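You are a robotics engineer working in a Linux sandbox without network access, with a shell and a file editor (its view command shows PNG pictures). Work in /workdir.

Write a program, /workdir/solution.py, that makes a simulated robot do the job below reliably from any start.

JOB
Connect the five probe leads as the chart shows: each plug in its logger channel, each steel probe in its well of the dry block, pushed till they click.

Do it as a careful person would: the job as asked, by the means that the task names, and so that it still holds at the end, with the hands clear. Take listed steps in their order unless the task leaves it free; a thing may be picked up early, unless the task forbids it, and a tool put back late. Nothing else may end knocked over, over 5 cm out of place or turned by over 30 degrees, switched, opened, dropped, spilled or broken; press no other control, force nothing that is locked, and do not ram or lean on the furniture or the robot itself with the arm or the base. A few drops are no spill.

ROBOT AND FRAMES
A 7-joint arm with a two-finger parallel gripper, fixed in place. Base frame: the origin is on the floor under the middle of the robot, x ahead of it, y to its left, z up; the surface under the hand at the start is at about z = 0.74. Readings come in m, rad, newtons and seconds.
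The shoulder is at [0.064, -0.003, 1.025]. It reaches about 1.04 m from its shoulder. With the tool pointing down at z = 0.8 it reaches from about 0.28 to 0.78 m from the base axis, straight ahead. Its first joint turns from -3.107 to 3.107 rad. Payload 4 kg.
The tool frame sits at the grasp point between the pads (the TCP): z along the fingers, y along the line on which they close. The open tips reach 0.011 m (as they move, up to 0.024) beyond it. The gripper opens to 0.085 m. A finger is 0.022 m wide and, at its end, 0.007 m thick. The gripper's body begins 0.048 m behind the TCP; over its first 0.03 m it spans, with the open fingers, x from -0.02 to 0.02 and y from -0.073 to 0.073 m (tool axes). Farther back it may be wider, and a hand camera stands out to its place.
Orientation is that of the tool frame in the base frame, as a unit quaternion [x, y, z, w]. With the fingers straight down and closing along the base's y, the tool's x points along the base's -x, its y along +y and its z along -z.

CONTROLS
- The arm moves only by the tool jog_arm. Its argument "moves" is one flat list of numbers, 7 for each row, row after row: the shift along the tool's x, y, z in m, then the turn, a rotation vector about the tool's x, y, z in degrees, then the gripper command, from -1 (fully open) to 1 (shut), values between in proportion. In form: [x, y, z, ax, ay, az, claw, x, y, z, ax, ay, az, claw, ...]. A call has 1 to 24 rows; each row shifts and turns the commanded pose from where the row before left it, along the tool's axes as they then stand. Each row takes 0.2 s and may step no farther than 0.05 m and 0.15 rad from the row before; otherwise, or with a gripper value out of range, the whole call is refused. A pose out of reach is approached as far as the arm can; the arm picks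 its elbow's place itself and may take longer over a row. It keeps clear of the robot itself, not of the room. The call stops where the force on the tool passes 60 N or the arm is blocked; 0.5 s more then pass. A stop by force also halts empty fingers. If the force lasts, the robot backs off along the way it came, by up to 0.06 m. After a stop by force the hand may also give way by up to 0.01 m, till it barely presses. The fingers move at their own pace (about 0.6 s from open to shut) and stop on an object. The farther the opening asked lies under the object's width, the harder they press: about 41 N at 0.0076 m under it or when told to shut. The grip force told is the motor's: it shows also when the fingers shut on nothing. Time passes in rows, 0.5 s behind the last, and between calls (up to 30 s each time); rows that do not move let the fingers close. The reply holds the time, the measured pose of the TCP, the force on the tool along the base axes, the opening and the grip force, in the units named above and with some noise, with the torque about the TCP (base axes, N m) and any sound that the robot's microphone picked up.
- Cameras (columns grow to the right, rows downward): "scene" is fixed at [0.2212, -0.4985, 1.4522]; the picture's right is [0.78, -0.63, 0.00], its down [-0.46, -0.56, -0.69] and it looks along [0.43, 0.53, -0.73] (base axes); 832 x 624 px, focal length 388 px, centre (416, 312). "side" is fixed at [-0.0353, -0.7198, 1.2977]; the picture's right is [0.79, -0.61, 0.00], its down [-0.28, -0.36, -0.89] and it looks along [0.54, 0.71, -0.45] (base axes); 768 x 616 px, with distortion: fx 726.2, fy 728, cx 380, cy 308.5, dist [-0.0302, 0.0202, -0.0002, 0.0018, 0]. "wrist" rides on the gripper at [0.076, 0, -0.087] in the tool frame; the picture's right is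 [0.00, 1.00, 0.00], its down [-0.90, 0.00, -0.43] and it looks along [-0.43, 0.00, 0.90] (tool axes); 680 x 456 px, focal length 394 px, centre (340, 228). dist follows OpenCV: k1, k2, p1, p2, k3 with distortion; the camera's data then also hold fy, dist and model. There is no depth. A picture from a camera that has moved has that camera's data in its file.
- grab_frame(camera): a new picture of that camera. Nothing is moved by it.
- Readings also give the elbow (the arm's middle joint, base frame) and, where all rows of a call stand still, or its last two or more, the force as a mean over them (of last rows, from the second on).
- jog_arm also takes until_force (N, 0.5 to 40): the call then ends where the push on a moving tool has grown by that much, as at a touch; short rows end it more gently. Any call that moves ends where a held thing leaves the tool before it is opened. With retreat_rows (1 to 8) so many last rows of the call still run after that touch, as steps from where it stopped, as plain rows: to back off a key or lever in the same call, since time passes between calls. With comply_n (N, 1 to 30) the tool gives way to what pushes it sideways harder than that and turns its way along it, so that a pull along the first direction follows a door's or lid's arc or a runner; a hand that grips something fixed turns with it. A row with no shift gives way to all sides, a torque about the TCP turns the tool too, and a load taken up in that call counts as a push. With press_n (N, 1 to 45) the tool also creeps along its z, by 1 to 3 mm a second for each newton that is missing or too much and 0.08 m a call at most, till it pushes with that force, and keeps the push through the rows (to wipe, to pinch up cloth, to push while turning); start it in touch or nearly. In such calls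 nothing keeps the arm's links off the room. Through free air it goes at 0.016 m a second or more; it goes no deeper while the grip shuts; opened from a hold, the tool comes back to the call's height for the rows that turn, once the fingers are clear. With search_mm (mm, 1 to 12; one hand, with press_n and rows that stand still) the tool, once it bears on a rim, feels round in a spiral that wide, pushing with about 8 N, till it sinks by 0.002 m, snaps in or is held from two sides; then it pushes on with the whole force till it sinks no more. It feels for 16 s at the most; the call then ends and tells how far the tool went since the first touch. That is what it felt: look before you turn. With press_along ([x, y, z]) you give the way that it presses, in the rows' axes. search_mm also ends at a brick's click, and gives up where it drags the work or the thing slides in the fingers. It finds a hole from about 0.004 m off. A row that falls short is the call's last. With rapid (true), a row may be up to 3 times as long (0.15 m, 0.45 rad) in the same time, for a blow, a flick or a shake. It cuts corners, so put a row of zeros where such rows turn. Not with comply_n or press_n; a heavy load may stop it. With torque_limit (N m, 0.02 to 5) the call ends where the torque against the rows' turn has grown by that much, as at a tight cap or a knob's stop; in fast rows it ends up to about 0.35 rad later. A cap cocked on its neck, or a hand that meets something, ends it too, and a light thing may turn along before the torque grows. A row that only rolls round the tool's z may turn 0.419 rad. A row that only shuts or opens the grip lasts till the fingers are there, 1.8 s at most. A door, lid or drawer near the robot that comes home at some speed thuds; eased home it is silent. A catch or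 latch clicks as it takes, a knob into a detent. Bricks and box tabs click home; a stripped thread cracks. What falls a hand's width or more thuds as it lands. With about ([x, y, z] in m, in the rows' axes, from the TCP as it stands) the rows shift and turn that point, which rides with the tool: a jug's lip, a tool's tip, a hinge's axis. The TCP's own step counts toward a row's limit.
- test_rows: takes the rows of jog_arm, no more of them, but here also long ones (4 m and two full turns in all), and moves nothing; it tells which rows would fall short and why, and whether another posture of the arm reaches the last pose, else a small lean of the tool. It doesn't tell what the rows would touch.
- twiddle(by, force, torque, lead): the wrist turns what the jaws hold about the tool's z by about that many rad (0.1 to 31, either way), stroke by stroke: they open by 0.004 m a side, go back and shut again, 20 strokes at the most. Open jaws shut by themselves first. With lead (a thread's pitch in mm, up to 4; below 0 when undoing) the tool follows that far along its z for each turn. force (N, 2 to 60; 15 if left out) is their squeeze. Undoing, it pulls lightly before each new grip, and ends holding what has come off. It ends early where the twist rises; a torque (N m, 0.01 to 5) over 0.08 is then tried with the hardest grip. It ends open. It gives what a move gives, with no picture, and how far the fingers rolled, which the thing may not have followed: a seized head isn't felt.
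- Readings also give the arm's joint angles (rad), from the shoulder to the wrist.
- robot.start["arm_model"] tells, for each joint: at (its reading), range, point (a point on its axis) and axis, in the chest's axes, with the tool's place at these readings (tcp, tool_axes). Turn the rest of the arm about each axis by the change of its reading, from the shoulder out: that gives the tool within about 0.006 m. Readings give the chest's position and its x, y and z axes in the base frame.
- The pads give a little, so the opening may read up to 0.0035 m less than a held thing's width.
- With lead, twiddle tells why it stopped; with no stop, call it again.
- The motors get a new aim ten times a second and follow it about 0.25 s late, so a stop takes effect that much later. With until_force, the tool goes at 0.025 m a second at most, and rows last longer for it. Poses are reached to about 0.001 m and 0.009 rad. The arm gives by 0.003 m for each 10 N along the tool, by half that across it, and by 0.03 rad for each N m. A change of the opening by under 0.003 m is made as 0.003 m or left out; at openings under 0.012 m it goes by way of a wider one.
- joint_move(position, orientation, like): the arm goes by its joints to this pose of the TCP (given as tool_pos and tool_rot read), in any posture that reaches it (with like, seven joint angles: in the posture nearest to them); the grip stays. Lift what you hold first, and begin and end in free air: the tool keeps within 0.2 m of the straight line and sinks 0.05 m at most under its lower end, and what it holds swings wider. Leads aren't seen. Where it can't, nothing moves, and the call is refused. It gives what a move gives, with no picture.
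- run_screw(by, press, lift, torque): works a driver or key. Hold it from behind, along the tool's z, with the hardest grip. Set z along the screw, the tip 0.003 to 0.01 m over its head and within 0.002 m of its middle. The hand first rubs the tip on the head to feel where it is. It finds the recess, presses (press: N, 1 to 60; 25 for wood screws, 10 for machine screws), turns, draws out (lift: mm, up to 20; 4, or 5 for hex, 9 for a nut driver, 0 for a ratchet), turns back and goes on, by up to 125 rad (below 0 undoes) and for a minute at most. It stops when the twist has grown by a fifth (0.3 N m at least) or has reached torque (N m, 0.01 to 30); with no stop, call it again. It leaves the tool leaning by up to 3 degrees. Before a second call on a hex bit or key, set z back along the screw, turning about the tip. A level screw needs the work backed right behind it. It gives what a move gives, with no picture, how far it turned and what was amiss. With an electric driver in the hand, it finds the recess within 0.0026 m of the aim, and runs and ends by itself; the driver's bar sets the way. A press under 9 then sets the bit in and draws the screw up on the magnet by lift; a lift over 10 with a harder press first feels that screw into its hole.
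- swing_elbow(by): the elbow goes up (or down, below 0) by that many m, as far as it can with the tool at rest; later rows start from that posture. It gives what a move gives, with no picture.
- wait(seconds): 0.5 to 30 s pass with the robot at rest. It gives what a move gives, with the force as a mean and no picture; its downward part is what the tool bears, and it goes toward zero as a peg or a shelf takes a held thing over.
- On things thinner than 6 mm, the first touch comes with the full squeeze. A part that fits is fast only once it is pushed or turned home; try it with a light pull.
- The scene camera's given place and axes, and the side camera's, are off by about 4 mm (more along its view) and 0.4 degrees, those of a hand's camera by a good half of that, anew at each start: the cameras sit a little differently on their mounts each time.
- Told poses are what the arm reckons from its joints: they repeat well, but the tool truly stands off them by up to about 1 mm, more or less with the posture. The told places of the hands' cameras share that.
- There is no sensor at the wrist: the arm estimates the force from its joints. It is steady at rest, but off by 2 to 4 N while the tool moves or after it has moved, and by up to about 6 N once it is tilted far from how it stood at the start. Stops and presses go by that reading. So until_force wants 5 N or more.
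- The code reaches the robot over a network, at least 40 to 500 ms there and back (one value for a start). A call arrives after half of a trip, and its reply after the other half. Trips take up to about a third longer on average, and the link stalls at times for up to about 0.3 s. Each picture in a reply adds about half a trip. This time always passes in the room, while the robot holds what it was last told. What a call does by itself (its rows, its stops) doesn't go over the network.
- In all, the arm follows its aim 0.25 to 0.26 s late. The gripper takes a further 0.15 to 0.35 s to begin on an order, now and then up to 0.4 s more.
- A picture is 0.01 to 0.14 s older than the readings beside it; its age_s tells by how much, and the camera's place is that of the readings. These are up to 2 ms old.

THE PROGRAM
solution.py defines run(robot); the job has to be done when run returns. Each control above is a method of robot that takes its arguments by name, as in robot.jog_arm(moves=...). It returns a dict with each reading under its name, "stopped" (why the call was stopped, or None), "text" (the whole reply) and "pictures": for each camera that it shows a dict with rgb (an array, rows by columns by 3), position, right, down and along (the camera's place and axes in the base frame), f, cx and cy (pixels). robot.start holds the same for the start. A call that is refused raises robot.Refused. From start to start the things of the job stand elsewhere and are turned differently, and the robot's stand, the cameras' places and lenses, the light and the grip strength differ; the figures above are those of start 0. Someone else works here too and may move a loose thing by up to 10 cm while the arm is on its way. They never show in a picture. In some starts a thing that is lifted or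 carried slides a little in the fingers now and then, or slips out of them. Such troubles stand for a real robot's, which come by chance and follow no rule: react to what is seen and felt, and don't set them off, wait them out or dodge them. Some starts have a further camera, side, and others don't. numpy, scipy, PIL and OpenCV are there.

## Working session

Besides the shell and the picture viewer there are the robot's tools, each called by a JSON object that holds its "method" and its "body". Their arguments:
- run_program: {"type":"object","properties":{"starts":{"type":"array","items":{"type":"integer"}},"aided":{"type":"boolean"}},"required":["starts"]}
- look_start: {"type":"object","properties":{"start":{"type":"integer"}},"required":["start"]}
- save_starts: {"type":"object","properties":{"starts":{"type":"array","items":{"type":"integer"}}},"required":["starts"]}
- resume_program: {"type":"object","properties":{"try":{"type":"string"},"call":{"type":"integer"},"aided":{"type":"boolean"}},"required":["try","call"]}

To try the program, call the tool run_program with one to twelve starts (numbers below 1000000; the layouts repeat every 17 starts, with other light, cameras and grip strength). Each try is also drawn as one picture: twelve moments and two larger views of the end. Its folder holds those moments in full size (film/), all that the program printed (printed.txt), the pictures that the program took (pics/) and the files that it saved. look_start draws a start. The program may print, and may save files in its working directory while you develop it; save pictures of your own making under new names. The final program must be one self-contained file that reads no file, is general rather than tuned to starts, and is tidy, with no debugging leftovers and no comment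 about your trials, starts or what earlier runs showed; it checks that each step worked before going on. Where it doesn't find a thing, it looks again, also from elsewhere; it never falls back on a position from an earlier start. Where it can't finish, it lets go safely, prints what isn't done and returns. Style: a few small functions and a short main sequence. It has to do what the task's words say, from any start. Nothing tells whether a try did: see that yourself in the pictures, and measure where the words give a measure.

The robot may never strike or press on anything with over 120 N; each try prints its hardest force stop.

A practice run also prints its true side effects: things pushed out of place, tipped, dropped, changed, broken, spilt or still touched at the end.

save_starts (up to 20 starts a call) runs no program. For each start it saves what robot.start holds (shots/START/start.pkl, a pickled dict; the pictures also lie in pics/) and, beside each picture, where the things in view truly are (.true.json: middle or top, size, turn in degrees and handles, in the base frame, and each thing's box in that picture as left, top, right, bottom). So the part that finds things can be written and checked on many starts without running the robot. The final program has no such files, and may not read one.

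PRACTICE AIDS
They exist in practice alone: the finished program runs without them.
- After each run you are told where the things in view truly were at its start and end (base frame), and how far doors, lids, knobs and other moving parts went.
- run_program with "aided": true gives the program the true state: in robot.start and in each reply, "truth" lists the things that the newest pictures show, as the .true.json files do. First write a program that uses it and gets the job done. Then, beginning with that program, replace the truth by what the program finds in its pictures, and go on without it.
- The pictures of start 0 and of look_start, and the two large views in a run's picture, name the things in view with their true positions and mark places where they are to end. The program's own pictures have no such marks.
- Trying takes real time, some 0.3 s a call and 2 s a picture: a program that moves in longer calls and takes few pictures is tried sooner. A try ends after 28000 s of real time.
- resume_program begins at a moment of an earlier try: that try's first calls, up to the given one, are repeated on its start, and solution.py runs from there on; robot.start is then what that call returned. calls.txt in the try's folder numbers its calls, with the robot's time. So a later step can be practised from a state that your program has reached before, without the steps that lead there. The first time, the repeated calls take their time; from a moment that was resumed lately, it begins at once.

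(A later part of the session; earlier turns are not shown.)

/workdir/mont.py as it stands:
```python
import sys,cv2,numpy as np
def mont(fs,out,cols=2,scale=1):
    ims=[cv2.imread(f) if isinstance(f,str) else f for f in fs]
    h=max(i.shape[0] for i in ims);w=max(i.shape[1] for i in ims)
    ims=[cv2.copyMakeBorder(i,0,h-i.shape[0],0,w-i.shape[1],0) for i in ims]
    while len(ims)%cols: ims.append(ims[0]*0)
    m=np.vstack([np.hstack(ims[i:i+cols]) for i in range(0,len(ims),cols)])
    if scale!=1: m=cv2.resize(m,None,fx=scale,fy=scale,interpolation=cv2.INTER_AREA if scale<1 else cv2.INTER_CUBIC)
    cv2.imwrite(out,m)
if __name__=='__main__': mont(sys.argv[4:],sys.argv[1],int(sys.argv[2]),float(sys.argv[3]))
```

View /workdir/v/a.png

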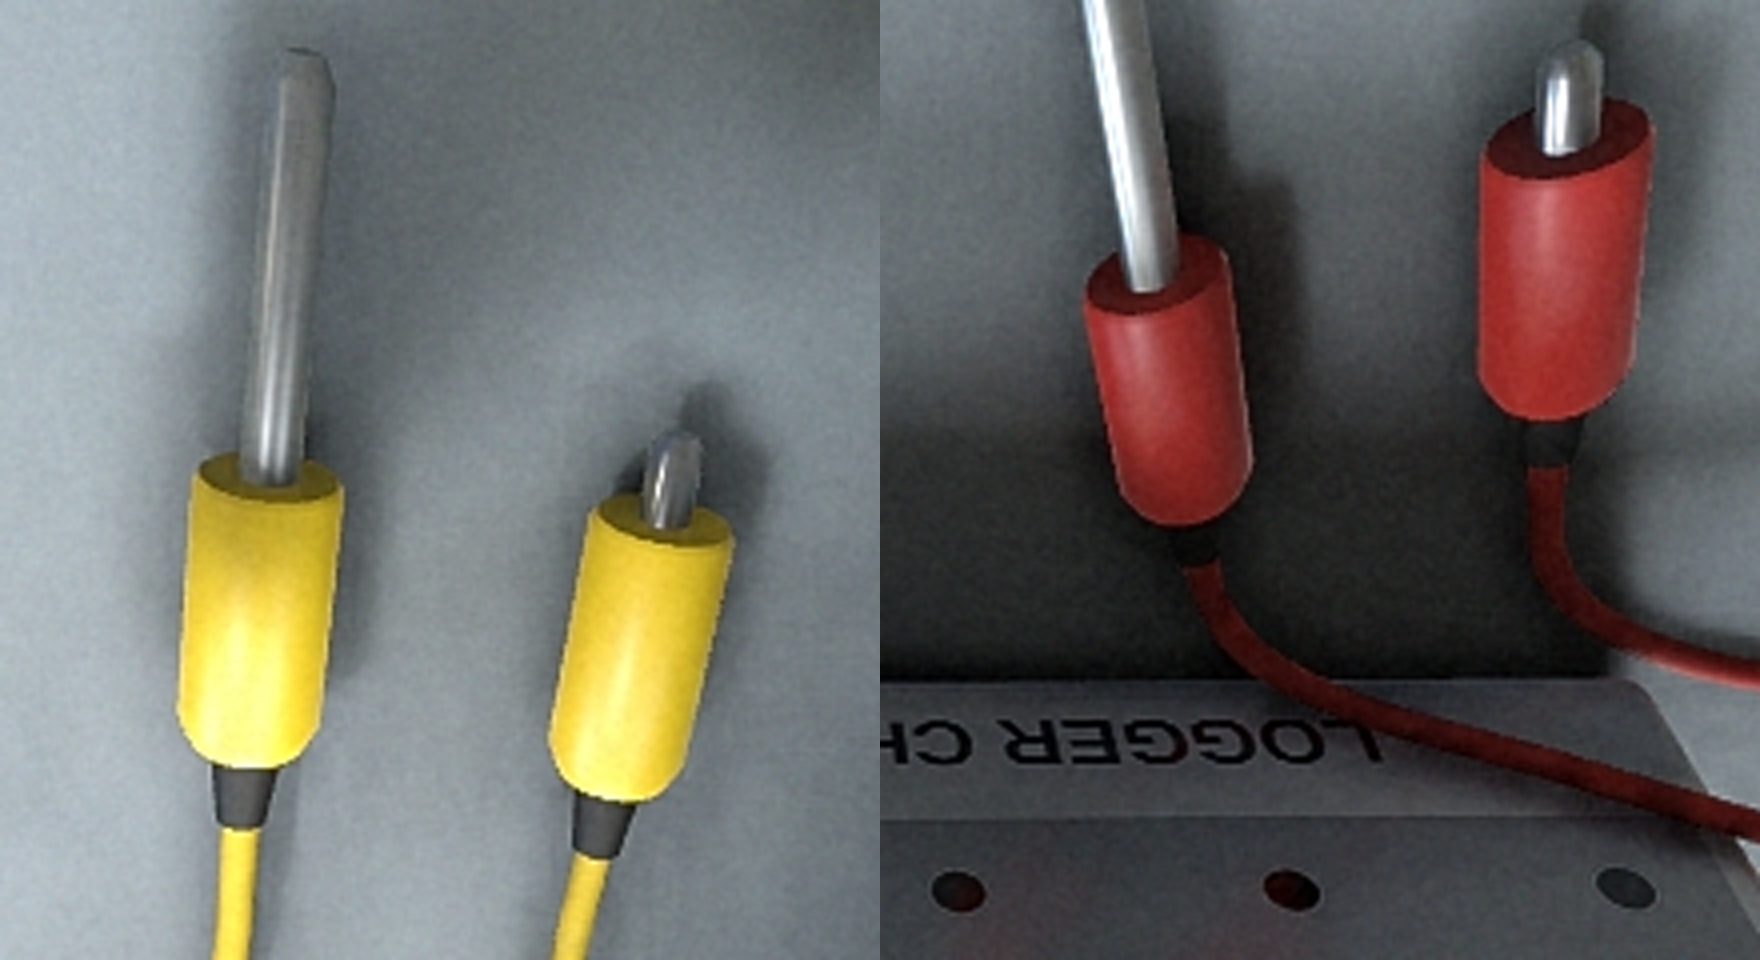

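{"method": "look_start", "body": {"start": 15}}

```text
time: 0.0
tool_pos: [0.4481, -0.1036, 1.037]
tool_rot: [0.0, 1.0, 0.0, 0.0]
wrist_force: [0.0, 0.0, 0.0]
moment: [0.0, 0.0, 0.0]
opening: 0.0852
finger_force: 0.1
joint angles: [0.229, 0.262, 0.639, 1.628, -0.159, 1.306, -2.705]
elbow: [0.1711, 0.0189, 1.4301]
chest position: [0.0, -0.0001, 1.0247]
chest axes: [[1.0, -0.0002, 0.0], [0.0002, 1.0, 0.0], [0.0, 0.0, 1.0]]
pictures: runs/003_start15/pics/000_scene.png, runs/003_start15/pics/000_wrist.png, runs/003_start15/pics/000_side.png
```

View /workdir/runs/003_start15/pics/000_side.png

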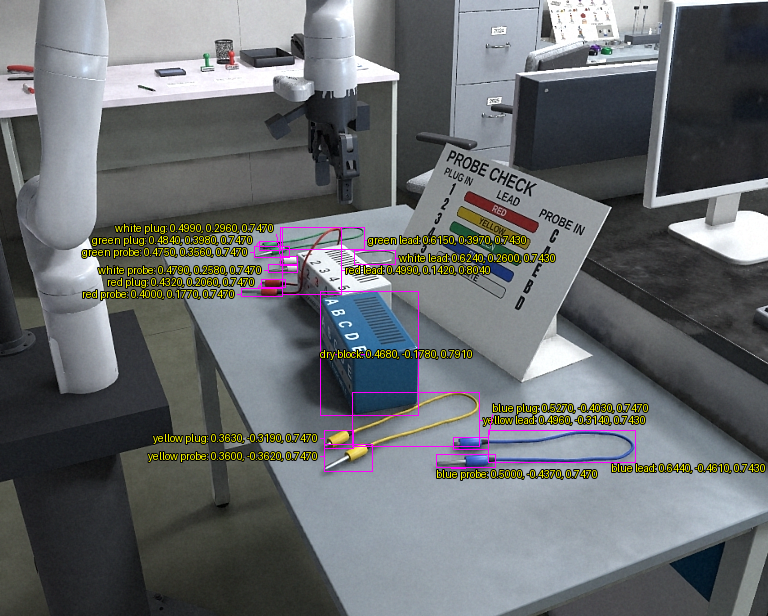

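View /workdir/runs/002_start0/film.png

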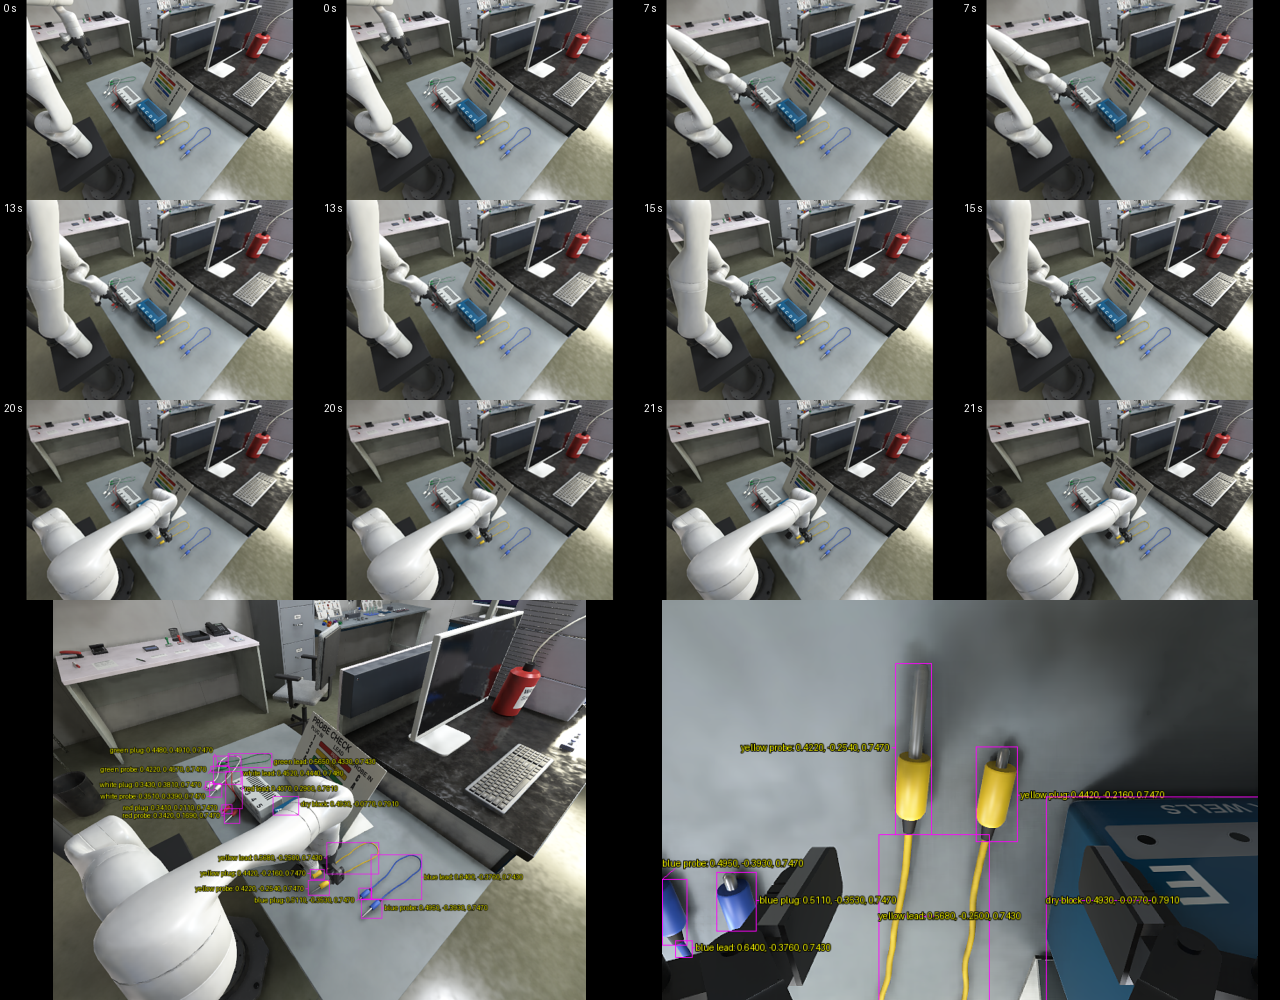

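```bash
cd /workdir; cat > lib0.py <<'E'
import numpy as np, pickle
from scipy.spatial.transform import Rotation as Rot
np.set_printoptions(precision=4,suppress=True,linewidth=200)
def pose(r): return np.array(r['tool_pos']), Rot.from_quat(r['tool_rot']).as_matrix()
def hd(yaw): return np.array([np.cos(yaw),np.sin(yaw),0])
def frame(yaw, tilt):
    f=hd(yaw); d=np.array([0,0,-1.])
    z=np.cos(tilt)*d+np.sin(tilt)*f; y=np.cross([0,0,1],f)
    return np.column_stack([np.cross(y,z),y,z])
def claw(w): return float(np.clip(1-2*w/0.085,-1,1))
UP=np.array([0,0,1.])
class A:
    def __init__(s,robot): s.r=robot; s.last=robot.start; s.g=-1; s.T={}; s.tr(robot.start)
    def tr(s,r):
        for t in r.get('truth',[]): s.T[t['name']]=t
    def show(s,tag,full=False):
        l=s.last
        extra=[x for x in l['text'].split('\n') if x.split(':')[0] not in ('time','tool_pos','tool_rot','wrist_force','moment','opening','finger_force','joint angles','elbow',"joints allow a turn about the tool's z of",'chest position','chest axes')]
        print(tag,l['time'],l['tool_pos'],'F',l['wrist_force'],'M',l['moment'],'op',l['opening'],l['finger_force'],'q',np.round(l['joint angles'],2),extra)
    def rows(s,poses,step=0.04):
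        p0,R0=pose(s.last); rows=[]
        for p,R in poses:
            p=np.array(p,float); rv=Rot.from_matrix(R0.T@R).as_rotvec()
            n=int(max(1,np.ceil(np.linalg.norm(p-p0)/step),np.ceil(np.linalg.norm(rv)/0.13)))
            Rc=R0
            for i in range(n):
                rows.append(list(Rc.T@(p-p0)/n)+list(np.degrees(rv/n))+[s.g]); Rc=Rc@Rot.from_rotvec(rv/n).as_matrix()
            p0,R0=p,R
        return rows
    def path(s,poses,step=0.04,**k):
        rows=s.rows(poses,step)
        for i in range(0,len(rows),24):
            s.last=s.r.jog_arm(moves=[float(x) for r in rows[i:i+24] for x in r],**k)
            if s.last['stopped']: break
        p,R=poses[-1]; p1,R1=pose(s.last)
        s.show('go err %s %s'%(np.round((p1-p)*1000,1),np.round(np.degrees(Rot.from_matrix(R1@R.T).as_rotvec()),2)))
    def go(s,p,R,**k): s.path([(p,R)],**k)
    def rel(s,d,n=1,**k):
        p,R=pose(s.last)
        s.last=s.r.jog_arm(moves=[float(x) for x in list(R.T@np.array(d)/n)+[0,0,0,s.g]]*n,**k); s.show('rel')
    def grip(s,g):
        s.g=g; s.last=s.r.jog_arm(moves=[0,0,0,0,0,0,g]); s.show('grip')
    def snap(s,cam='wrist'):
        r=s.r.grab_frame(camera=cam); s.tr(r); return r['pictures'][cam]
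    def turn(s,p1,y0,y1,t0,t1,**k):
        p0,_=pose(s.last); n=int(max(1,abs(y1-y0)/0.12,np.linalg.norm(p1-p0)/0.038))+1
        s.path([(p0+(p1-p0)*u,frame(y0+(y1-y0)*u,t0+(t1-t0)*u)) for u in np.arange(1,n+1)/n],**k)
    def end(s,name):
        t=s.T[name]; yaw=np.radians(t['yaw']-90); c=np.array(t['centre'])
        return c+hd(yaw)*(0.015 if 'plug' in name else 0.0),yaw   # barrel front centre
E
cat lib0.py > solution.py; cat >> solution.py <<'E'
def run(robot):
    a=A(robot); t=np.radians(6)
    a.g=claw(0.026)
    a.turn(np.array([0.42,0.0,1.05]),0,0,0,0)
    front,yaw=a.end('yellow probe'); yaw+=2*np.pi if yaw<0 else 0
    print(front,np.degrees(yaw))
    R=frame(yaw,t); G=front-hd(yaw)*0.018
    p0,_=pose(a.last)
    a.turn(np.array([G[0],G[1],0.95]),0,yaw-2*np.pi if 0 else yaw,0,t)
    a.snap();a.snap('side')
    a.go(G-R[:,2]*0.07,R); a.snap()
    a.go(G-R[:,2]*0.03,R); a.go(G-R[:,2]*0.03,R); a.snap()
    a.rel([0,0,-0.02],10,until_force=5)
    a.rel([0,0,0.0],3)
    a.rel([0,0,0.002],1);a.snap();a.snap('side')
    a.grip(1); a.snap()
    a.rel([0,0,0.06],3); a.snap(); a.snap('side')
    print(a.T['yellow probe'])
E
```

```text
(no output)
```

{"method": "run_program", "body": {"starts": [0], "aided": true}}

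```text
start 0: the program ran to its end; ended at 18 s after 20 calls; force stops 0; side effects: none; picture: runs/004_start0/film.png
truly, at the start (base frame, m): red lead middle [0.407, 0.29, 0.761]; red plug middle [0.341, 0.211, 0.747], turned -68.0 degrees; red probe middle [0.342, 0.169, 0.747], turned -68.0 degrees; yellow lead middle [0.568, -0.25, 0.743]; yellow plug middle [0.442, -0.216, 0.747], turned -96.0 degrees; yellow probe middle [0.422, -0.254, 0.747], turned -96.0 degrees; green lead middle [0.565, 0.433, 0.743]; green plug middle [0.448, 0.491, 0.747], turned -107.0 degrees; green probe middle [0.422, 0.457, 0.747], turned -107.0 degrees; blue lead middle [0.64, -0.376, 0.743]; blue plug middle [0.511, -0.353, 0.747], turned -91.0 degrees; blue probe middle [0.495, -0.393, 0.747], turned -91.0 degrees; white lead middle [0.452, 0.444, 0.748]; white plug middle [0.343, 0.381, 0.747], turned -58.0 degrees; white probe middle [0.351, 0.339, 0.747], turned -58.0 degrees; probe logger middle [0.453, 0.155, 0.783], turned -89.0 degrees
truly, at the end (base frame, m): red lead middle [0.407, 0.29, 0.761]; red plug middle [0.341, 0.211, 0.747], turned -68.0 degrees; red probe middle [0.342, 0.169, 0.747], turned -68.0 degrees; yellow lead middle [0.568, -0.25, 0.743]; yellow plug middle [0.442, -0.216, 0.747], turned -96.0 degrees; yellow probe middle [0.422, -0.254, 0.747], turned -96.0 degrees; green lead middle [0.565, 0.433, 0.743]; green plug middle [0.448, 0.491, 0.747], turned -107.0 degrees; green probe middle [0.422, 0.457, 0.747], turned -107.0 degrees; blue lead middle [0.64, -0.376, 0.743]; blue plug middle [0.511, -0.353, 0.747], turned -91.0 degrees; blue probe middle [0.495, -0.393, 0.747], turned -91.0 degrees; white lead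 middle [0.452, 0.444, 0.748]; white plug middle [0.343, 0.381, 0.747], turned -58.0 degrees; white probe middle [0.351, 0.339, 0.747], turned -58.0 degrees; dry block middle [0.493, -0.077, 0.791], turned -89.0 degrees
 0.0002, 1.0507] F [-0.1, 0.5, -0.4] M [0.05, 0.12, -0.03] op 0.026 0.0 q [-0.42  0.16 -0.49  1.69  0.08  1.31  3.06] []
[ 0.422 -0.254  0.747] 174.0
go err [-16.6 176.4  66.7] [  -4.28   -1.9  -118.35] 7.1 [0.4233, -0.0795, 1.0167] F [0.3, -0.8, 1.4] M [0.11, 0.14, -0.09] op 0.026 0.0 q [-0.93  1.24 -2.2   1.74  1.08  2.05  3.06] ['out of reach, approached as far as the arm can: row 1 (row 1: joint 6, 7 at its end (1 is at the shoulder); short by 0.008 m and 0.105 rad)']
go err [-23.9 177.2 199.1] [  -4.28   -1.9  -118.35] 8.2 [0.4233, -0.0794, 1.0157] F [0.4, -0.9, 2.2] M [0.1, 0.16, -0.05] op 0.026 0.1 q [-0.93  1.24 -2.2   1.74  1.08  2.05  3.06] ['out of reach, approached as far as the arm can: row 1 (row 1: joint 6, 7 at its end (1 is at the shoulder); short by 0.016 m and 0.122 rad)']
go err [-20.5 177.5 237.9] [  -4.26   -1.93 -117.84] 9.2 [0.4225, -0.0787, 1.0147] F [-0.5, -0.6, 2.3] M [0.08, 0.09, -0.06] op 0.026 0.1 q [-0.92  1.24 -2.2   1.74  1.08  2.05  3.06] ['out of reach, approached as far as the arm can: row 1 (row 1: joint 6, 7 at its end (1 is at the shoulder); short by 0.018 m and 0.122 rad)']
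go err [-21.  178.2 236.2] [  -4.13   -2.37 -117.5 ] 10.0 [0.422, -0.078, 1.013] F [-0.5, -0.6, 1.5] M [0.09, 0.05, 0.0] op 0.026 0.1 q [-0.93  1.24 -2.2   1.76  1.08  2.04  3.06] ['out of reach, approached as far as the arm can: row 1 (row 1: joint 6, 7 at its end (1 is at the shoulder); short by 0.018 m and 0.122 rad)']
rel 12.8 [0.4219, -0.0792, 0.9928] F [-0.7, 1.4, 2.6] M [-0.35, -0.07, 0.05] op 0.026 0.2 q [-0.93  1.28 -2.17  1.8   1.11  2.02  3.06] []
rel 14.0 [0.4219, -0.0791, 0.9931] F [-0.7, 1.5, 2.5] M [-0.32, -0.08, 0.05] op 0.026 0.1 q [-0.93  1.28 -2.17  1.8   1.11  2.02  3.06] ['mean force: [-0.72, 1.47, 2.54]']
rel 14.8 [0.4219, -0.0794, 0.9955] F [-0.3, 1.0, 1.2] M [-0.24, -0.04, -0.03] op 0.026 0.1 q [-0.93  1.27 -2.18  1.79  1.1   2.02  3.06] []
grip 16.6 [0.4219, -0.0794, 0.9954] F [-0.2, 1.0, 1.2] M [-0.24, -0.01, -0.04] op 0.0 32.8 q [-0.93  1.27 -2.18  1.79  1.1   2.02  3.06] ['mean force: [-0.22, 1.01, 1.24]']
rel 17.8 [0.4206, -0.0768, 1.0244] F [0.5, -0.7, -1.3] M [0.13, 0.05, -0.09] op 0.0 33.1 q [-0.93  1.22 -2.2   1.74  1.06  2.04  3.06] ['out of reach, approached as far as the arm can: row 2 (row 2: joint 6, 7 at its end (1 is at the shoulder); short by 0.011 m and 0.0 rad)']
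{'name': 'yellow probe', 'centre': [0.422, -0.254, 0.747], 'size': [0.014, 0.014, 0.08], 'yaw': -96.0, 'tilt': 90, 'foot_top_z': [0.74, 0.755]}
```

```bash
cd /workdir; cat >> lib0.py <<'E'
def az(p): return np.arctan2(p[1],p[0]-0.06)
def near(a,ref): return ref+(a-ref+np.pi)%(2*np.pi)-np.pi
def cur(a):
    p,R=pose(a.last); y=np.arctan2(-R[0,1],R[1,1]); return near(y,az(p)+a.last['joint angles'][6]-np.pi),np.arcsin(R[:,2]@hd(y))
def fly(a,p,yaw,t,ref=None):
    y0,t0=cur(a); y1=near(yaw,az(p)-np.pi if ref is None else ref); a.turn(np.array(p,float),y0,y1,t0,t); return y1
E
cat lib0.py > solution.py; cat >> solution.py <<'E'
def run(robot):
    a=A(robot); t=np.radians(6)
    a.g=claw(0.026)
    front,yaw=a.end('yellow probe')
    R=frame(yaw,t); G=front-hd(yaw)*0.018
    fly(a,[0.42,0,1.05],-np.pi/2,0)
    fly(a,[G[0],G[1],0.95],yaw,t)
    a.snap();a.snap('side')
    a.go(G-R[:,2]*0.07,R); a.snap()
    a.go(G-R[:,2]*0.03,R); a.go(G-R[:,2]*0.03,R); a.snap()
    a.rel([0,0,-0.02],10,until_force=5)
    a.rel([0,0,0.0],3)
    a.rel([0,0,0.002],1);a.snap();a.snap('side')
    a.grip(1); a.snap()
    a.rel([0,0,0.06],3); a.snap(); a.snap('side')
    print(a.T['yellow probe'])
E
cat > last.sh <<'E'
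ls -d /workdir/runs/*_start* | sort -V | tail -n ${1:-1}
E
chmod +x last.sh
```

```text
(no output)
```

{"method": "run_program", "body": {"starts": [0], "aided": true}}

```text
start 0: the program ran to its end; ended at 19 s after 19 calls; force stops 0; side effects: tp yellow lead probe is still touched; picture: runs/005_start0/film.png
truly, at the start (base frame, m): red lead middle [0.407, 0.29, 0.761]; red plug middle [0.341, 0.211, 0.747], turned -68.0 degrees; red probe middle [0.342, 0.169, 0.747], turned -68.0 degrees; yellow lead middle [0.568, -0.25, 0.743]; yellow plug middle [0.442, -0.216, 0.747], turned -96.0 degrees; yellow probe middle [0.422, -0.254, 0.747], turned -96.0 degrees; green lead middle [0.565, 0.433, 0.743]; green plug middle [0.448, 0.491, 0.747], turned -107.0 degrees; green probe middle [0.422, 0.457, 0.747], turned -107.0 degrees; blue lead middle [0.64, -0.376, 0.743]; blue plug middle [0.511, -0.353, 0.747], turned -91.0 degrees; blue probe middle [0.495, -0.393, 0.747], turned -91.0 degrees; white lead middle [0.452, 0.444, 0.748]; white plug middle [0.343, 0.381, 0.747], turned -58.0 degrees; white probe middle [0.351, 0.339, 0.747], turned -58.0 degrees; probe logger middle [0.453, 0.155, 0.783], turned -89.0 degrees
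truly, at the end (base frame, m): red lead middle [0.407, 0.29, 0.761]; red plug middle [0.341, 0.211, 0.747], turned -68.0 degrees; red probe middle [0.342, 0.169, 0.747], turned -68.0 degrees; yellow lead middle [0.565, -0.251, 0.759]; yellow plug middle [0.442, -0.216, 0.747], turned -96.0 degrees; yellow probe middle [0.422, -0.253, 0.807], turned -96.0 degrees; green lead middle [0.565, 0.433, 0.743]; green plug middle [0.448, 0.491, 0.747], turned -107.0 degrees; green probe middle [0.422, 0.457, 0.747], turned -107.0 degrees; blue lead middle [0.64, -0.376, 0.743]; blue plug middle [0.511, -0.353, 0.747], turned -91.0 degrees; blue probe middle [0.495, -0.393, 0.747], turned -91.0 degrees; white lead middle [0.452, 0.444, 0.748]; white plug middle [0.343, 0.381, 0.747], turned -58.0 degrees; white probe middle [0.351, 0.339, 0.747], turned -58.0 degrees; dry block middle [0.493, -0.077, 0.791], turned -89.0 degrees
go err [-0.6 -0.9  0.2] [ 0.32  0.16 -0.32] 3.5 [0.4194, -0.0009, 1.0502] F [-0.8, 0.8, -0.2] M [-0.03, 0.07, -0.07] op 0.026 0.1 q [ 0.37  0.13  0.44  1.71 -0.06  1.31  1.65] []
go err [2.  0.2 1.6] [-0.1  -0.25 -0.08] 6.9 [0.4419, -0.2557, 0.9516] F [0.6, -0.5, 1.4] M [-0.04, 0.22, -0.1] op 0.026 0.1 q [-0.04  0.6   0.86  1.53 -0.39  1.29  0.84] []
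go err [-0.6 -0.7  0.1] [ 0.04 -0.15  0.26] 8.8 [0.4466, -0.2573, 0.8167] F [-0.5, -0.4, 0.8] M [0.1, 0.05, 0.01] op 0.026 0.1 q [-0.1   0.8   0.75  1.68 -0.55  0.99  0.95] []
go err [-0.4  0.  -0.1] [-0.16  0.55  0.27] 10.0 [0.4426, -0.2562, 0.7767] F [-0.6, -0.1, 1.3] M [0.09, -0.03, 0.07] op 0.026 0.1 q [-0.12  0.87  0.72  1.71 -0.6   0.91  0.98] []
go err [ 0.5 -0.1  0.3] [-0.11 -0.14 -0.31] 10.8 [0.4435, -0.2563, 0.7771] F [0.7, 0.0, 1.0] M [0.02, 0.23, 0.05] op 0.026 0.1 q [-0.12  0.86  0.72  1.72 -0.61  0.9   0.98] []
rel 13.2 [0.4436, -0.256, 0.7651] F [-0.4, 1.1, 2.3] M [-0.2, -0.01, 0.09] op 0.026 0.1 q [-0.13  0.88  0.7   1.72 -0.62  0.87  1.  ] ["stopped in row 8: the force on the tool changed by as much as was asked; the commanded pose now lies on the row's line, as far along as the tool got"]
rel 14.4 [0.4437, -0.2559, 0.7651] F [-0.3, 1.1, 2.0] M [-0.22, 0.0, 0.11] op 0.026 0.0 q [-0.13  0.88  0.7   1.72 -0.62  0.87  1.  ] ['mean force: [-0.37, 1.04, 2.16]']
rel 15.2 [0.4434, -0.2558, 0.7669] F [-0.4, 1.0, 0.5] M [-0.19, 0.02, 0.05] op 0.026 0.0 q [-0.13  0.88  0.7   1.72 -0.62  0.88  0.99] []
grip 17.0 [0.4434, -0.2558, 0.7666] F [-0.5, 1.1, 0.4] M [-0.18, 0.01, 0.06] op 0.0143 40.5 q [-0.13  0.88  0.7   1.72 -0.62  0.88  0.99] ['mean force: [-0.43, 1.04, 0.5]']
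rel 18.4 [0.4434, -0.2556, 0.8269] F [0.8, -0.3, -0.7] M [0.09, 0.11, -0.13] op 0.0143 40.4 q [-0.1   0.77  0.75  1.69 -0.53  1.    0.93] []
{'name': 'yellow probe', 'centre': [0.422, -0.253, 0.807], 'size': [0.014, 0.014, 0.08], 'yaw': -96.0, 'tilt': 90, 'foot_top_z': [0.8, 0.815]}
```

```bash
cd /workdir; D=$(./last.sh); cat $D/printed.txt | cut -c1-260; ls $D/pics/*png; python3 mont.py v/a.png 3 0.8 $(ls $D/pics/*png | tail -n +4)
```

```text
go err [-0.6 -0.9  0.2] [ 0.32  0.16 -0.32] 3.5 [0.4194, -0.0009, 1.0502] F [-0.8, 0.8, -0.2] M [-0.03, 0.07, -0.07] op 0.026 0.1 q [ 0.37  0.13  0.44  1.71 -0.06  1.31  1.65] []
go err [2.  0.2 1.6] [-0.1  -0.25 -0.08] 6.9 [0.4419, -0.2557, 0.9516] F [0.6, -0.5, 1.4] M [-0.04, 0.22, -0.1] op 0.026 0.1 q [-0.04  0.6   0.86  1.53 -0.39  1.29  0.84] []
go err [-0.6 -0.7  0.1] [ 0.04 -0.15  0.26] 8.8 [0.4466, -0.2573, 0.8167] F [-0.5, -0.4, 0.8] M [0.1, 0.05, 0.01] op 0.026 0.1 q [-0.1   0.8   0.75  1.68 -0.55  0.99  0.95] []
go err [-0.4  0.  -0.1] [-0.16  0.55  0.27] 10.0 [0.4426, -0.2562, 0.7767] F [-0.6, -0.1, 1.3] M [0.09, -0.03, 0.07] op 0.026 0.1 q [-0.12  0.87  0.72  1.71 -0.6   0.91  0.98] []
go err [ 0.5 -0.1  0.3] [-0.11 -0.14 -0.31] 10.8 [0.4435, -0.2563, 0.7771] F [0.7, 0.0, 1.0] M [0.02, 0.23, 0.05] op 0.026 0.1 q [-0.12  0.86  0.72  1.72 -0.61  0.9   0.98] []
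rel 13.2 [0.4436, -0.256, 0.7651] F [-0.4, 1.1, 2.3] M [-0.2, -0.01, 0.09] op 0.026 0.1 q [-0.13  0.88  0.7   1.72 -0.62  0.87  1.  ] ["stopped in row 8: the force on the tool changed by as much as was asked; the commanded pose now lies on the row's line, as f
rel 14.4 [0.4437, -0.2559, 0.7651] F [-0.3, 1.1, 2.0] M [-0.22, 0.0, 0.11] op 0.026 0.0 q [-0.13  0.88  0.7   1.72 -0.62  0.87  1.  ] ['mean force: [-0.37, 1.04, 2.16]']
rel 15.2 [0.4434, -0.2558, 0.7669] F [-0.4, 1.0, 0.5] M [-0.19, 0.02, 0.05] op 0.026 0.0 q [-0.13  0.88  0.7   1.72 -0.62  0.88  0.99] []
grip 17.0 [0.4434, -0.2558, 0.7666] F [-0.5, 1.1, 0.4] M [-0.18, 0.01, 0.06] op 0.0143 40.5 q [-0.13  0.88  0.7   1.72 -0.62  0.88  0.99] ['mean force: [-0.43, 1.04, 0.5]']
rel 18.4 [0.4434, -0.2556, 0.8269] F [0.8, -0.3, -0.7] M [0.09, 0.11, -0.13] op 0.0143 40.4 q [-0.1   0.77  0.75  1.69 -0.53  1.    0.93] []
{'name': 'yellow probe', 'centre': [0.422, -0.253, 0.807], 'size': [0.014, 0.014, 0.08], 'yaw': -96.0, 'tilt': 90, 'foot_top_z': [0.8, 0.815]}
/workdir/runs/005_start0/pics/000_scene.png
/workdir/runs/005_start0/pics/000_side.png
/workdir/runs/005_start0/pics/000_wrist.png
/workdir/runs/005_start0/pics/004_wrist.png
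/workdir/runs/005_start0/pics/005_side.png
/workdir/runs/005_start0/pics/007_wrist.png
/workdir/runs/005_start0/pics/010_wrist.png
/workdir/runs/005_start0/pics/015_wrist.png
/workdir/runs/005_start0/pics/016_side.png
/workdir/runs/005_start0/pics/018_wrist.png
/workdir/runs/005_start0/pics/021_wrist.png
/workdir/runs/005_start0/pics/022_side.png
```

View /workdir/v/a.png

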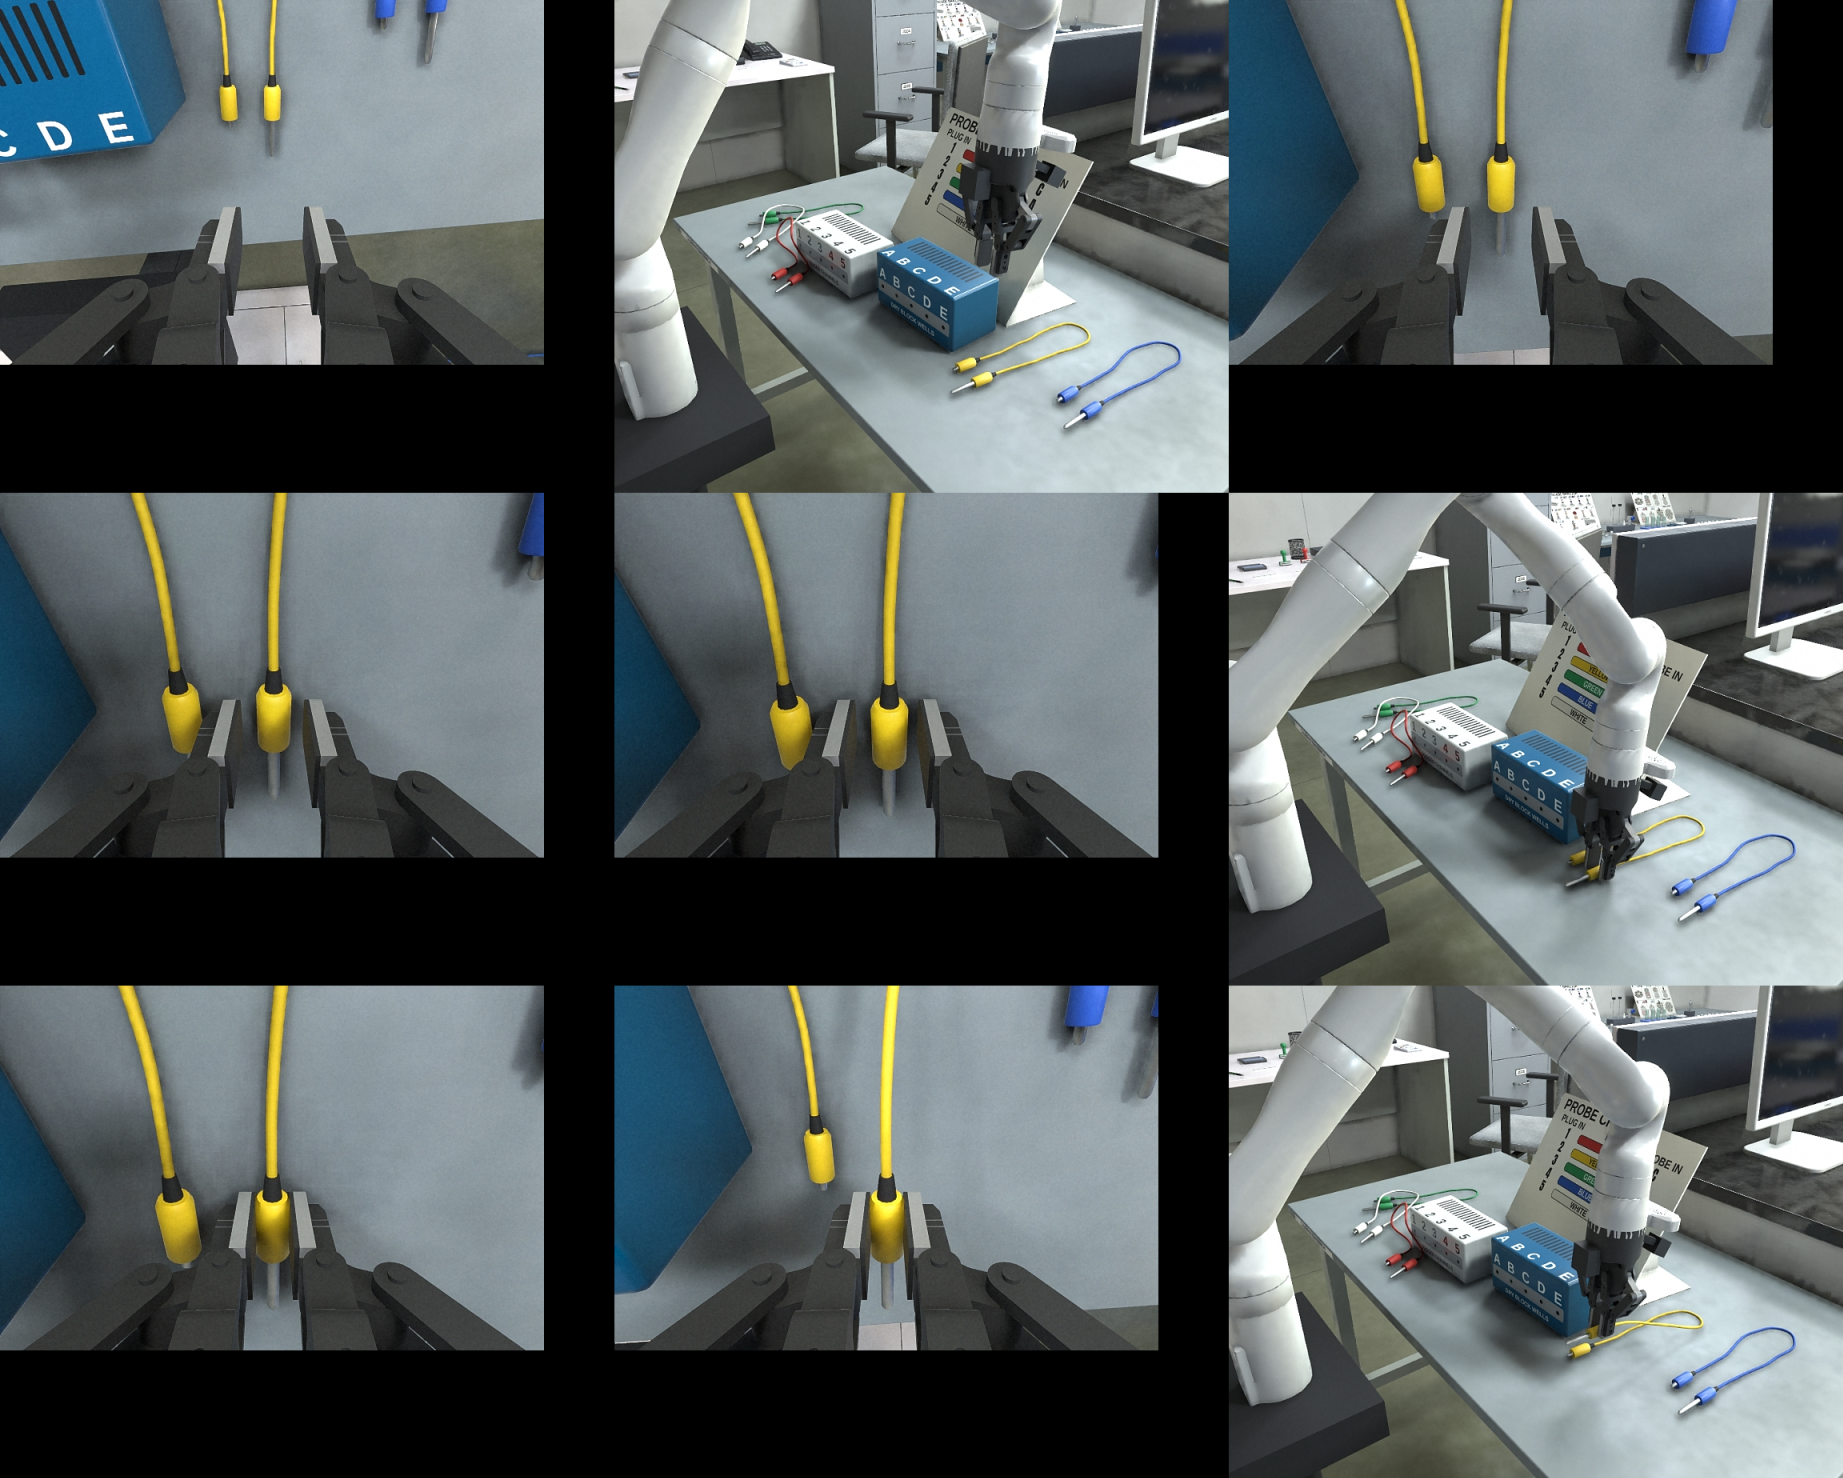

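```bash
cd /workdir; cat lib0.py > solution.py; cat >> solution.py <<'E'
def run(robot):
    a=A(robot); t=np.radians(6); a.g=1
    yaw=np.radians(1); f=hd(yaw); R=frame(yaw,t)
    H=np.array([0.493,-0.077,0.78])-0.05*f+0.08*hd(yaw+np.pi/2)
    S=H-0.0215*f+UP*0.0196
    a.rel([0,0,0.08],2)
    y0,t0=cur(a)
    fly(a,[0.38,-0.2,0.9],-1.5*np.pi,t,-1.5*np.pi)
    p=S-0.055*f; fly(a,p+UP*0.08,yaw,t,-2*np.pi); a.snap(); a.snap('side')
    a.go(p,R); a.go(p,R); a.snap()
    p=S-0.045*f; a.go(p,R); a.go(p,R);a.snap(); a.snap('side')
    for i in range(18):
        a.rel(f*0.003,1)
        if i in (2,12,17): a.snap()
        if abs(a.last['wrist_force'][0])>30: break
    a.snap();a.snap('side')
    print(a.T['yellow probe'])
E
```

```text
(no output)
```

{"method": "resume_program", "body": {"try": "005_start0", "call": 19, "aided": true}}

```text
start 0: the program ran to its end; ended at 46 s after 35 calls; force stops 0; side effects: tp yellow lead probe is still touched; picture: runs/006_start0/film.png
truly, at the start (base frame, m): red lead middle [0.407, 0.29, 0.761]; red plug middle [0.341, 0.211, 0.747], turned -68.0 degrees; red probe middle [0.342, 0.169, 0.747], turned -68.0 degrees; yellow lead middle [0.568, -0.25, 0.743]; yellow plug middle [0.442, -0.216, 0.747], turned -96.0 degrees; yellow probe middle [0.422, -0.254, 0.747], turned -96.0 degrees; green lead middle [0.565, 0.433, 0.743]; green plug middle [0.448, 0.491, 0.747], turned -107.0 degrees; green probe middle [0.422, 0.457, 0.747], turned -107.0 degrees; blue lead middle [0.64, -0.376, 0.743]; blue plug middle [0.511, -0.353, 0.747], turned -91.0 degrees; blue probe middle [0.495, -0.393, 0.747], turned -91.0 degrees; white lead middle [0.452, 0.444, 0.748]; white plug middle [0.343, 0.381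, 0.747], turned -58.0 degrees; white probe middle [0.351, 0.339, 0.747], turned -58.0 degrees; probe logger middle [0.453, 0.155, 0.783], turned -89.0 degrees
truly, at the end (base frame, m): red lead middle [0.407, 0.29, 0.761]; red plug middle [0.341, 0.211, 0.747], turned -68.0 degrees; red probe middle [0.342, 0.169, 0.747], turned -68.0 degrees; yellow lead middle [0.298, -0.067, 0.748]; yellow plug middle [0.419, -0.158, 0.748], turned 68.0 degrees; yellow probe middle [0.439, 0.002, 0.782], turned 91.0 degrees; green lead middle [0.565, 0.433, 0.743]; green plug middle [0.448, 0.491, 0.747], turned -107.0 degrees; green probe middle [0.422, 0.457, 0.747], turned -107.0 degrees; blue lead middle [0.64, -0.376, 0.743]; blue plug middle [0.511, -0.353, 0.747], turned -91.0 degrees; blue probe middle [0.495, -0.393, 0.747], turned -91.0 degrees; white lead middle [0.452, 0.444, 0.748]; white plug middle [0.343, 0.381, 0.747], turned -58.0 degrees; white probe middle [0.351, 0.339, 0.747], turned -58.0 degrees; dry block middle [0.493, -0.077, 0.791], turned -89.0 degrees
999] F [-1.9, -0.9, 0.8] M [0.05, -0.05, 0.13] op 0.0143 40.5 q [ 0.92  1.07  1.58  2.38 -1.32  1.21 -1.68] []
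rel 33.1 [0.3847, 0.001, 0.8003] F [-1.8, -2.1, 1.1] M [-0.1, -0.14, 0.05] op 0.0143 40.7 q [ 0.92  1.07  1.58  2.37 -1.32  1.21 -1.7 ] []
rel 34.0 [0.3877, 0.0007, 0.8006] F [-1.9, -1.2, 0.4] M [-0.12, -0.12, 0.08] op 0.0143 41.0 q [ 0.91  1.07  1.57  2.36 -1.32  1.21 -1.7 ] []
rel 34.9 [0.3905, 0.0008, 0.8003] F [-2.5, -1.4, 0.8] M [0.02, -0.18, 0.1] op 0.0143 40.9 q [ 0.91  1.08  1.57  2.35 -1.32  1.21 -1.71] []
rel 35.6 [0.3931, 0.0008, 0.8004] F [-2.3, -1.0, 0.1] M [-0.12, -0.08, 0.07] op 0.0143 40.9 q [ 0.91  1.08  1.57  2.35 -1.32  1.22 -1.72] []
rel 36.5 [0.3943, 0.0009, 0.8005] F [-5.4, -0.8, 1.2] M [-0.19, 0.14, 0.07] op 0.0143 40.7 q [ 0.91  1.08  1.56  2.34 -1.32  1.22 -1.72] []
rel 37.3 [0.3958, 0.0012, 0.8006] F [-10.1, -2.2, 1.6] M [-0.14, -0.09, 0.08] op 0.0143 41.3 q [ 0.91  1.09  1.57  2.33 -1.31  1.23 -1.73] []
rel 38.2 [0.3988, 0.0011, 0.8004] F [-9.2, -2.0, 2.6] M [-0.19, -0.05, 0.11] op 0.0143 40.8 q [ 0.91  1.09  1.57  2.32 -1.31  1.23 -1.74] []
rel 39.0 [0.4015, 0.0011, 0.8005] F [-11.0, -2.7, 4.0] M [-0.09, 0.05, 0.14] op 0.0143 41.1 q [ 0.9   1.09  1.56  2.31 -1.31  1.24 -1.75] []
rel 39.8 [0.4016, 0.0011, 0.8006] F [-15.9, -2.8, 5.4] M [-0.1, 0.05, 0.17] op 0.0143 41.0 q [ 0.9   1.09  1.56  2.3  -1.31  1.24 -1.75] []
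rel 40.6 [0.4028, 0.0009, 0.8008] F [-18.5, -3.8, 6.0] M [-0.02, 0.21, 0.11] op 0.0143 40.9 q [ 0.9   1.1   1.56  2.29 -1.3   1.24 -1.77] []
rel 41.4 [0.4038, 0.001, 0.8007] F [-23.1, -3.6, 7.7] M [-0.12, 0.22, 0.13] op 0.0143 40.4 q [ 0.9   1.1   1.56  2.29 -1.3   1.24 -1.77] []
rel 42.4 [0.4049, 0.0009, 0.8005] F [-26.4, -2.8, 8.0] M [-0.13, 0.47, 0.14] op 0.0143 41.0 q [ 0.89  1.1   1.56  2.28 -1.29  1.25 -1.78] []
rel 43.2 [0.4095, 0.001, 0.8001] F [-24.1, -3.1, 6.5] M [-0.07, 0.46, 0.1] op 0.0143 40.3 q [ 0.89  1.1   1.55  2.26 -1.29  1.25 -1.79] []
rel 44.0 [0.4124, 0.0011, 0.8002] F [-21.7, -3.6, 4.4] M [-0.13, 0.51, 0.17] op 0.0143 40.5 q [ 0.89  1.1   1.55  2.25 -1.29  1.25 -1.8 ] []
rel 44.8 [0.4152, 0.0012, 0.8002] F [-22.8, -2.7, 4.6] M [0.05, 0.39, 0.12] op 0.0143 40.7 q [ 0.89  1.1   1.54  2.24 -1.29  1.25 -1.81] []
rel 45.7 [0.4184, 0.0013, 0.8001] F [-23.9, -1.6, 6.2] M [-0.21, 0.23, 0.08] op 0.0143 40.7 q [ 0.88  1.11  1.54  2.24 -1.29  1.25 -1.82] []
{'name': 'yellow probe', 'centre': [0.438, 0.002, 0.782], 'size': [0.014, 0.014, 0.08], 'yaw': 91.0, 'tilt': 91, 'foot_top_z': [0.774, 0.79]}
```

```bash
cd /workdir; D=$(./last.sh); head -12 $D/printed.txt | cut -c1-260; ls $D/pics/*png | xargs -n1 basename | tr '\n' ' '
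```

```text
rel 19.7 [0.443, -0.2554, 0.9071] F [-0.2, -0.7, -2.2] M [0.13, 0.1, -0.07] op 0.0143 41.1 q [-0.05  0.66  0.83  1.6  -0.44  1.18  0.87] []
go err [-0.2 -0.5 -0.2] [-0.09 -0.41  0.06] 22.9 [0.3798, -0.2005, 0.8998] F [-0.1, -0.6, -0.3] M [0.13, 0.03, 0.14] op 0.0143 40.9 q [ 0.18  0.63  1.23  1.94 -0.72  1.18 -0.21] []
go err [-0.1  0.3  0.6] [0.29 0.16 0.05] 26.2 [0.365, 0.0011, 0.8802] F [-1.9, -0.1, 0.8] M [-0.1, -0.22, 0.01] op 0.0143 41.0 q [ 1.04  0.92  1.84  2.32 -1.02  1.29 -1.82] []
go err [-0.3 -1.1 -0.8] [-0.06  0.15  0.14] 27.8 [0.3648, -0.0003, 0.7988] F [-0.2, -0.1, 1.0] M [0.05, 0.13, 0.22] op 0.0143 41.0 q [ 0.92  1.06  1.6   2.43 -1.32  1.2  -1.64] []
go err [1.  0.3 0.9] [-0.06  0.04  0.14] 28.5 [0.3661, 0.0011, 0.8005] F [-0.4, 0.3, 0.3] M [0.0, 0.03, 0.15] op 0.0143 40.6 q [ 0.93  1.06  1.6   2.42 -1.31  1.2  -1.65] []
go err [-0.8 -0.1 -0.6] [-0.15  0.15 -0.32] 29.5 [0.3743, 0.0009, 0.799] F [-1.4, -1.4, 1.1] M [0.26, -0.16, 0.18] op 0.0143 40.2 q [ 0.92  1.07  1.58  2.4  -1.32  1.21 -1.68] []
go err [0.6 0.2 0.5] [ 0.28 -0.31  0.28] 30.3 [0.3757, 0.0012, 0.8001] F [-0.3, -0.3, 0.6] M [0.07, 0.04, 0.16] op 0.0143 40.9 q [ 0.92  1.06  1.58  2.4  -1.32  1.21 -1.66] []
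rel 31.5 [0.3783, 0.0014, 0.8002] F [-0.4, -1.1, 0.9] M [0.18, 0.05, 0.13] op 0.0143 41.5 q [ 0.92  1.07  1.58  2.39 -1.32  1.21 -1.67] []
rel 32.3 [0.3807, 0.0014, 0.7999] F [-1.9, -0.9, 0.8] M [0.05, -0.05, 0.13] op 0.0143 40.5 q [ 0.92  1.07  1.58  2.38 -1.32  1.21 -1.68] []
rel 33.1 [0.3847, 0.001, 0.8003] F [-1.8, -2.1, 1.1] M [-0.1, -0.14, 0.05] op 0.0143 40.7 q [ 0.92  1.07  1.58  2.37 -1.32  1.21 -1.7 ] []
rel 34.0 [0.3877, 0.0007, 0.8006] F [-1.9, -1.2, 0.4] M [-0.12, -0.12, 0.08] op 0.0143 41.0 q [ 0.91  1.07  1.57  2.36 -1.32  1.21 -1.7 ] []
rel 34.9 [0.3905, 0.0008, 0.8003] F [-2.5, -1.4, 0.8] M [0.02, -0.18, 0.1] op 0.0143 40.9 q [ 0.91  1.08  1.57  2.35 -1.32  1.21 -1.71] []
023_side.png 028_wrist.png 029_side.png 032_wrist.png 035_wrist.png 036_side.png 041_wrist.png 053_wrist.png 060_wrist.png 061_wrist.png 062_side.png 
```

```bash
cd /workdir; D=$(./last.sh)/pics; python3 - <<E
import cv2
from mont import mont
L=[cv2.resize(cv2.imread('$D/%03d_wrist.png'%i)[206:456,260:420],None,fx=2,fy=2,interpolation=cv2.INTER_CUBIC) for i in (32,35,41,53,61)]
mont(L,'v/b.png',5)
mont(['$D/028_wrist.png','$D/032_wrist.png','$D/029_side.png','$D/062_side.png'],'v/a.png',2)
E
```

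```text
(no output)
```

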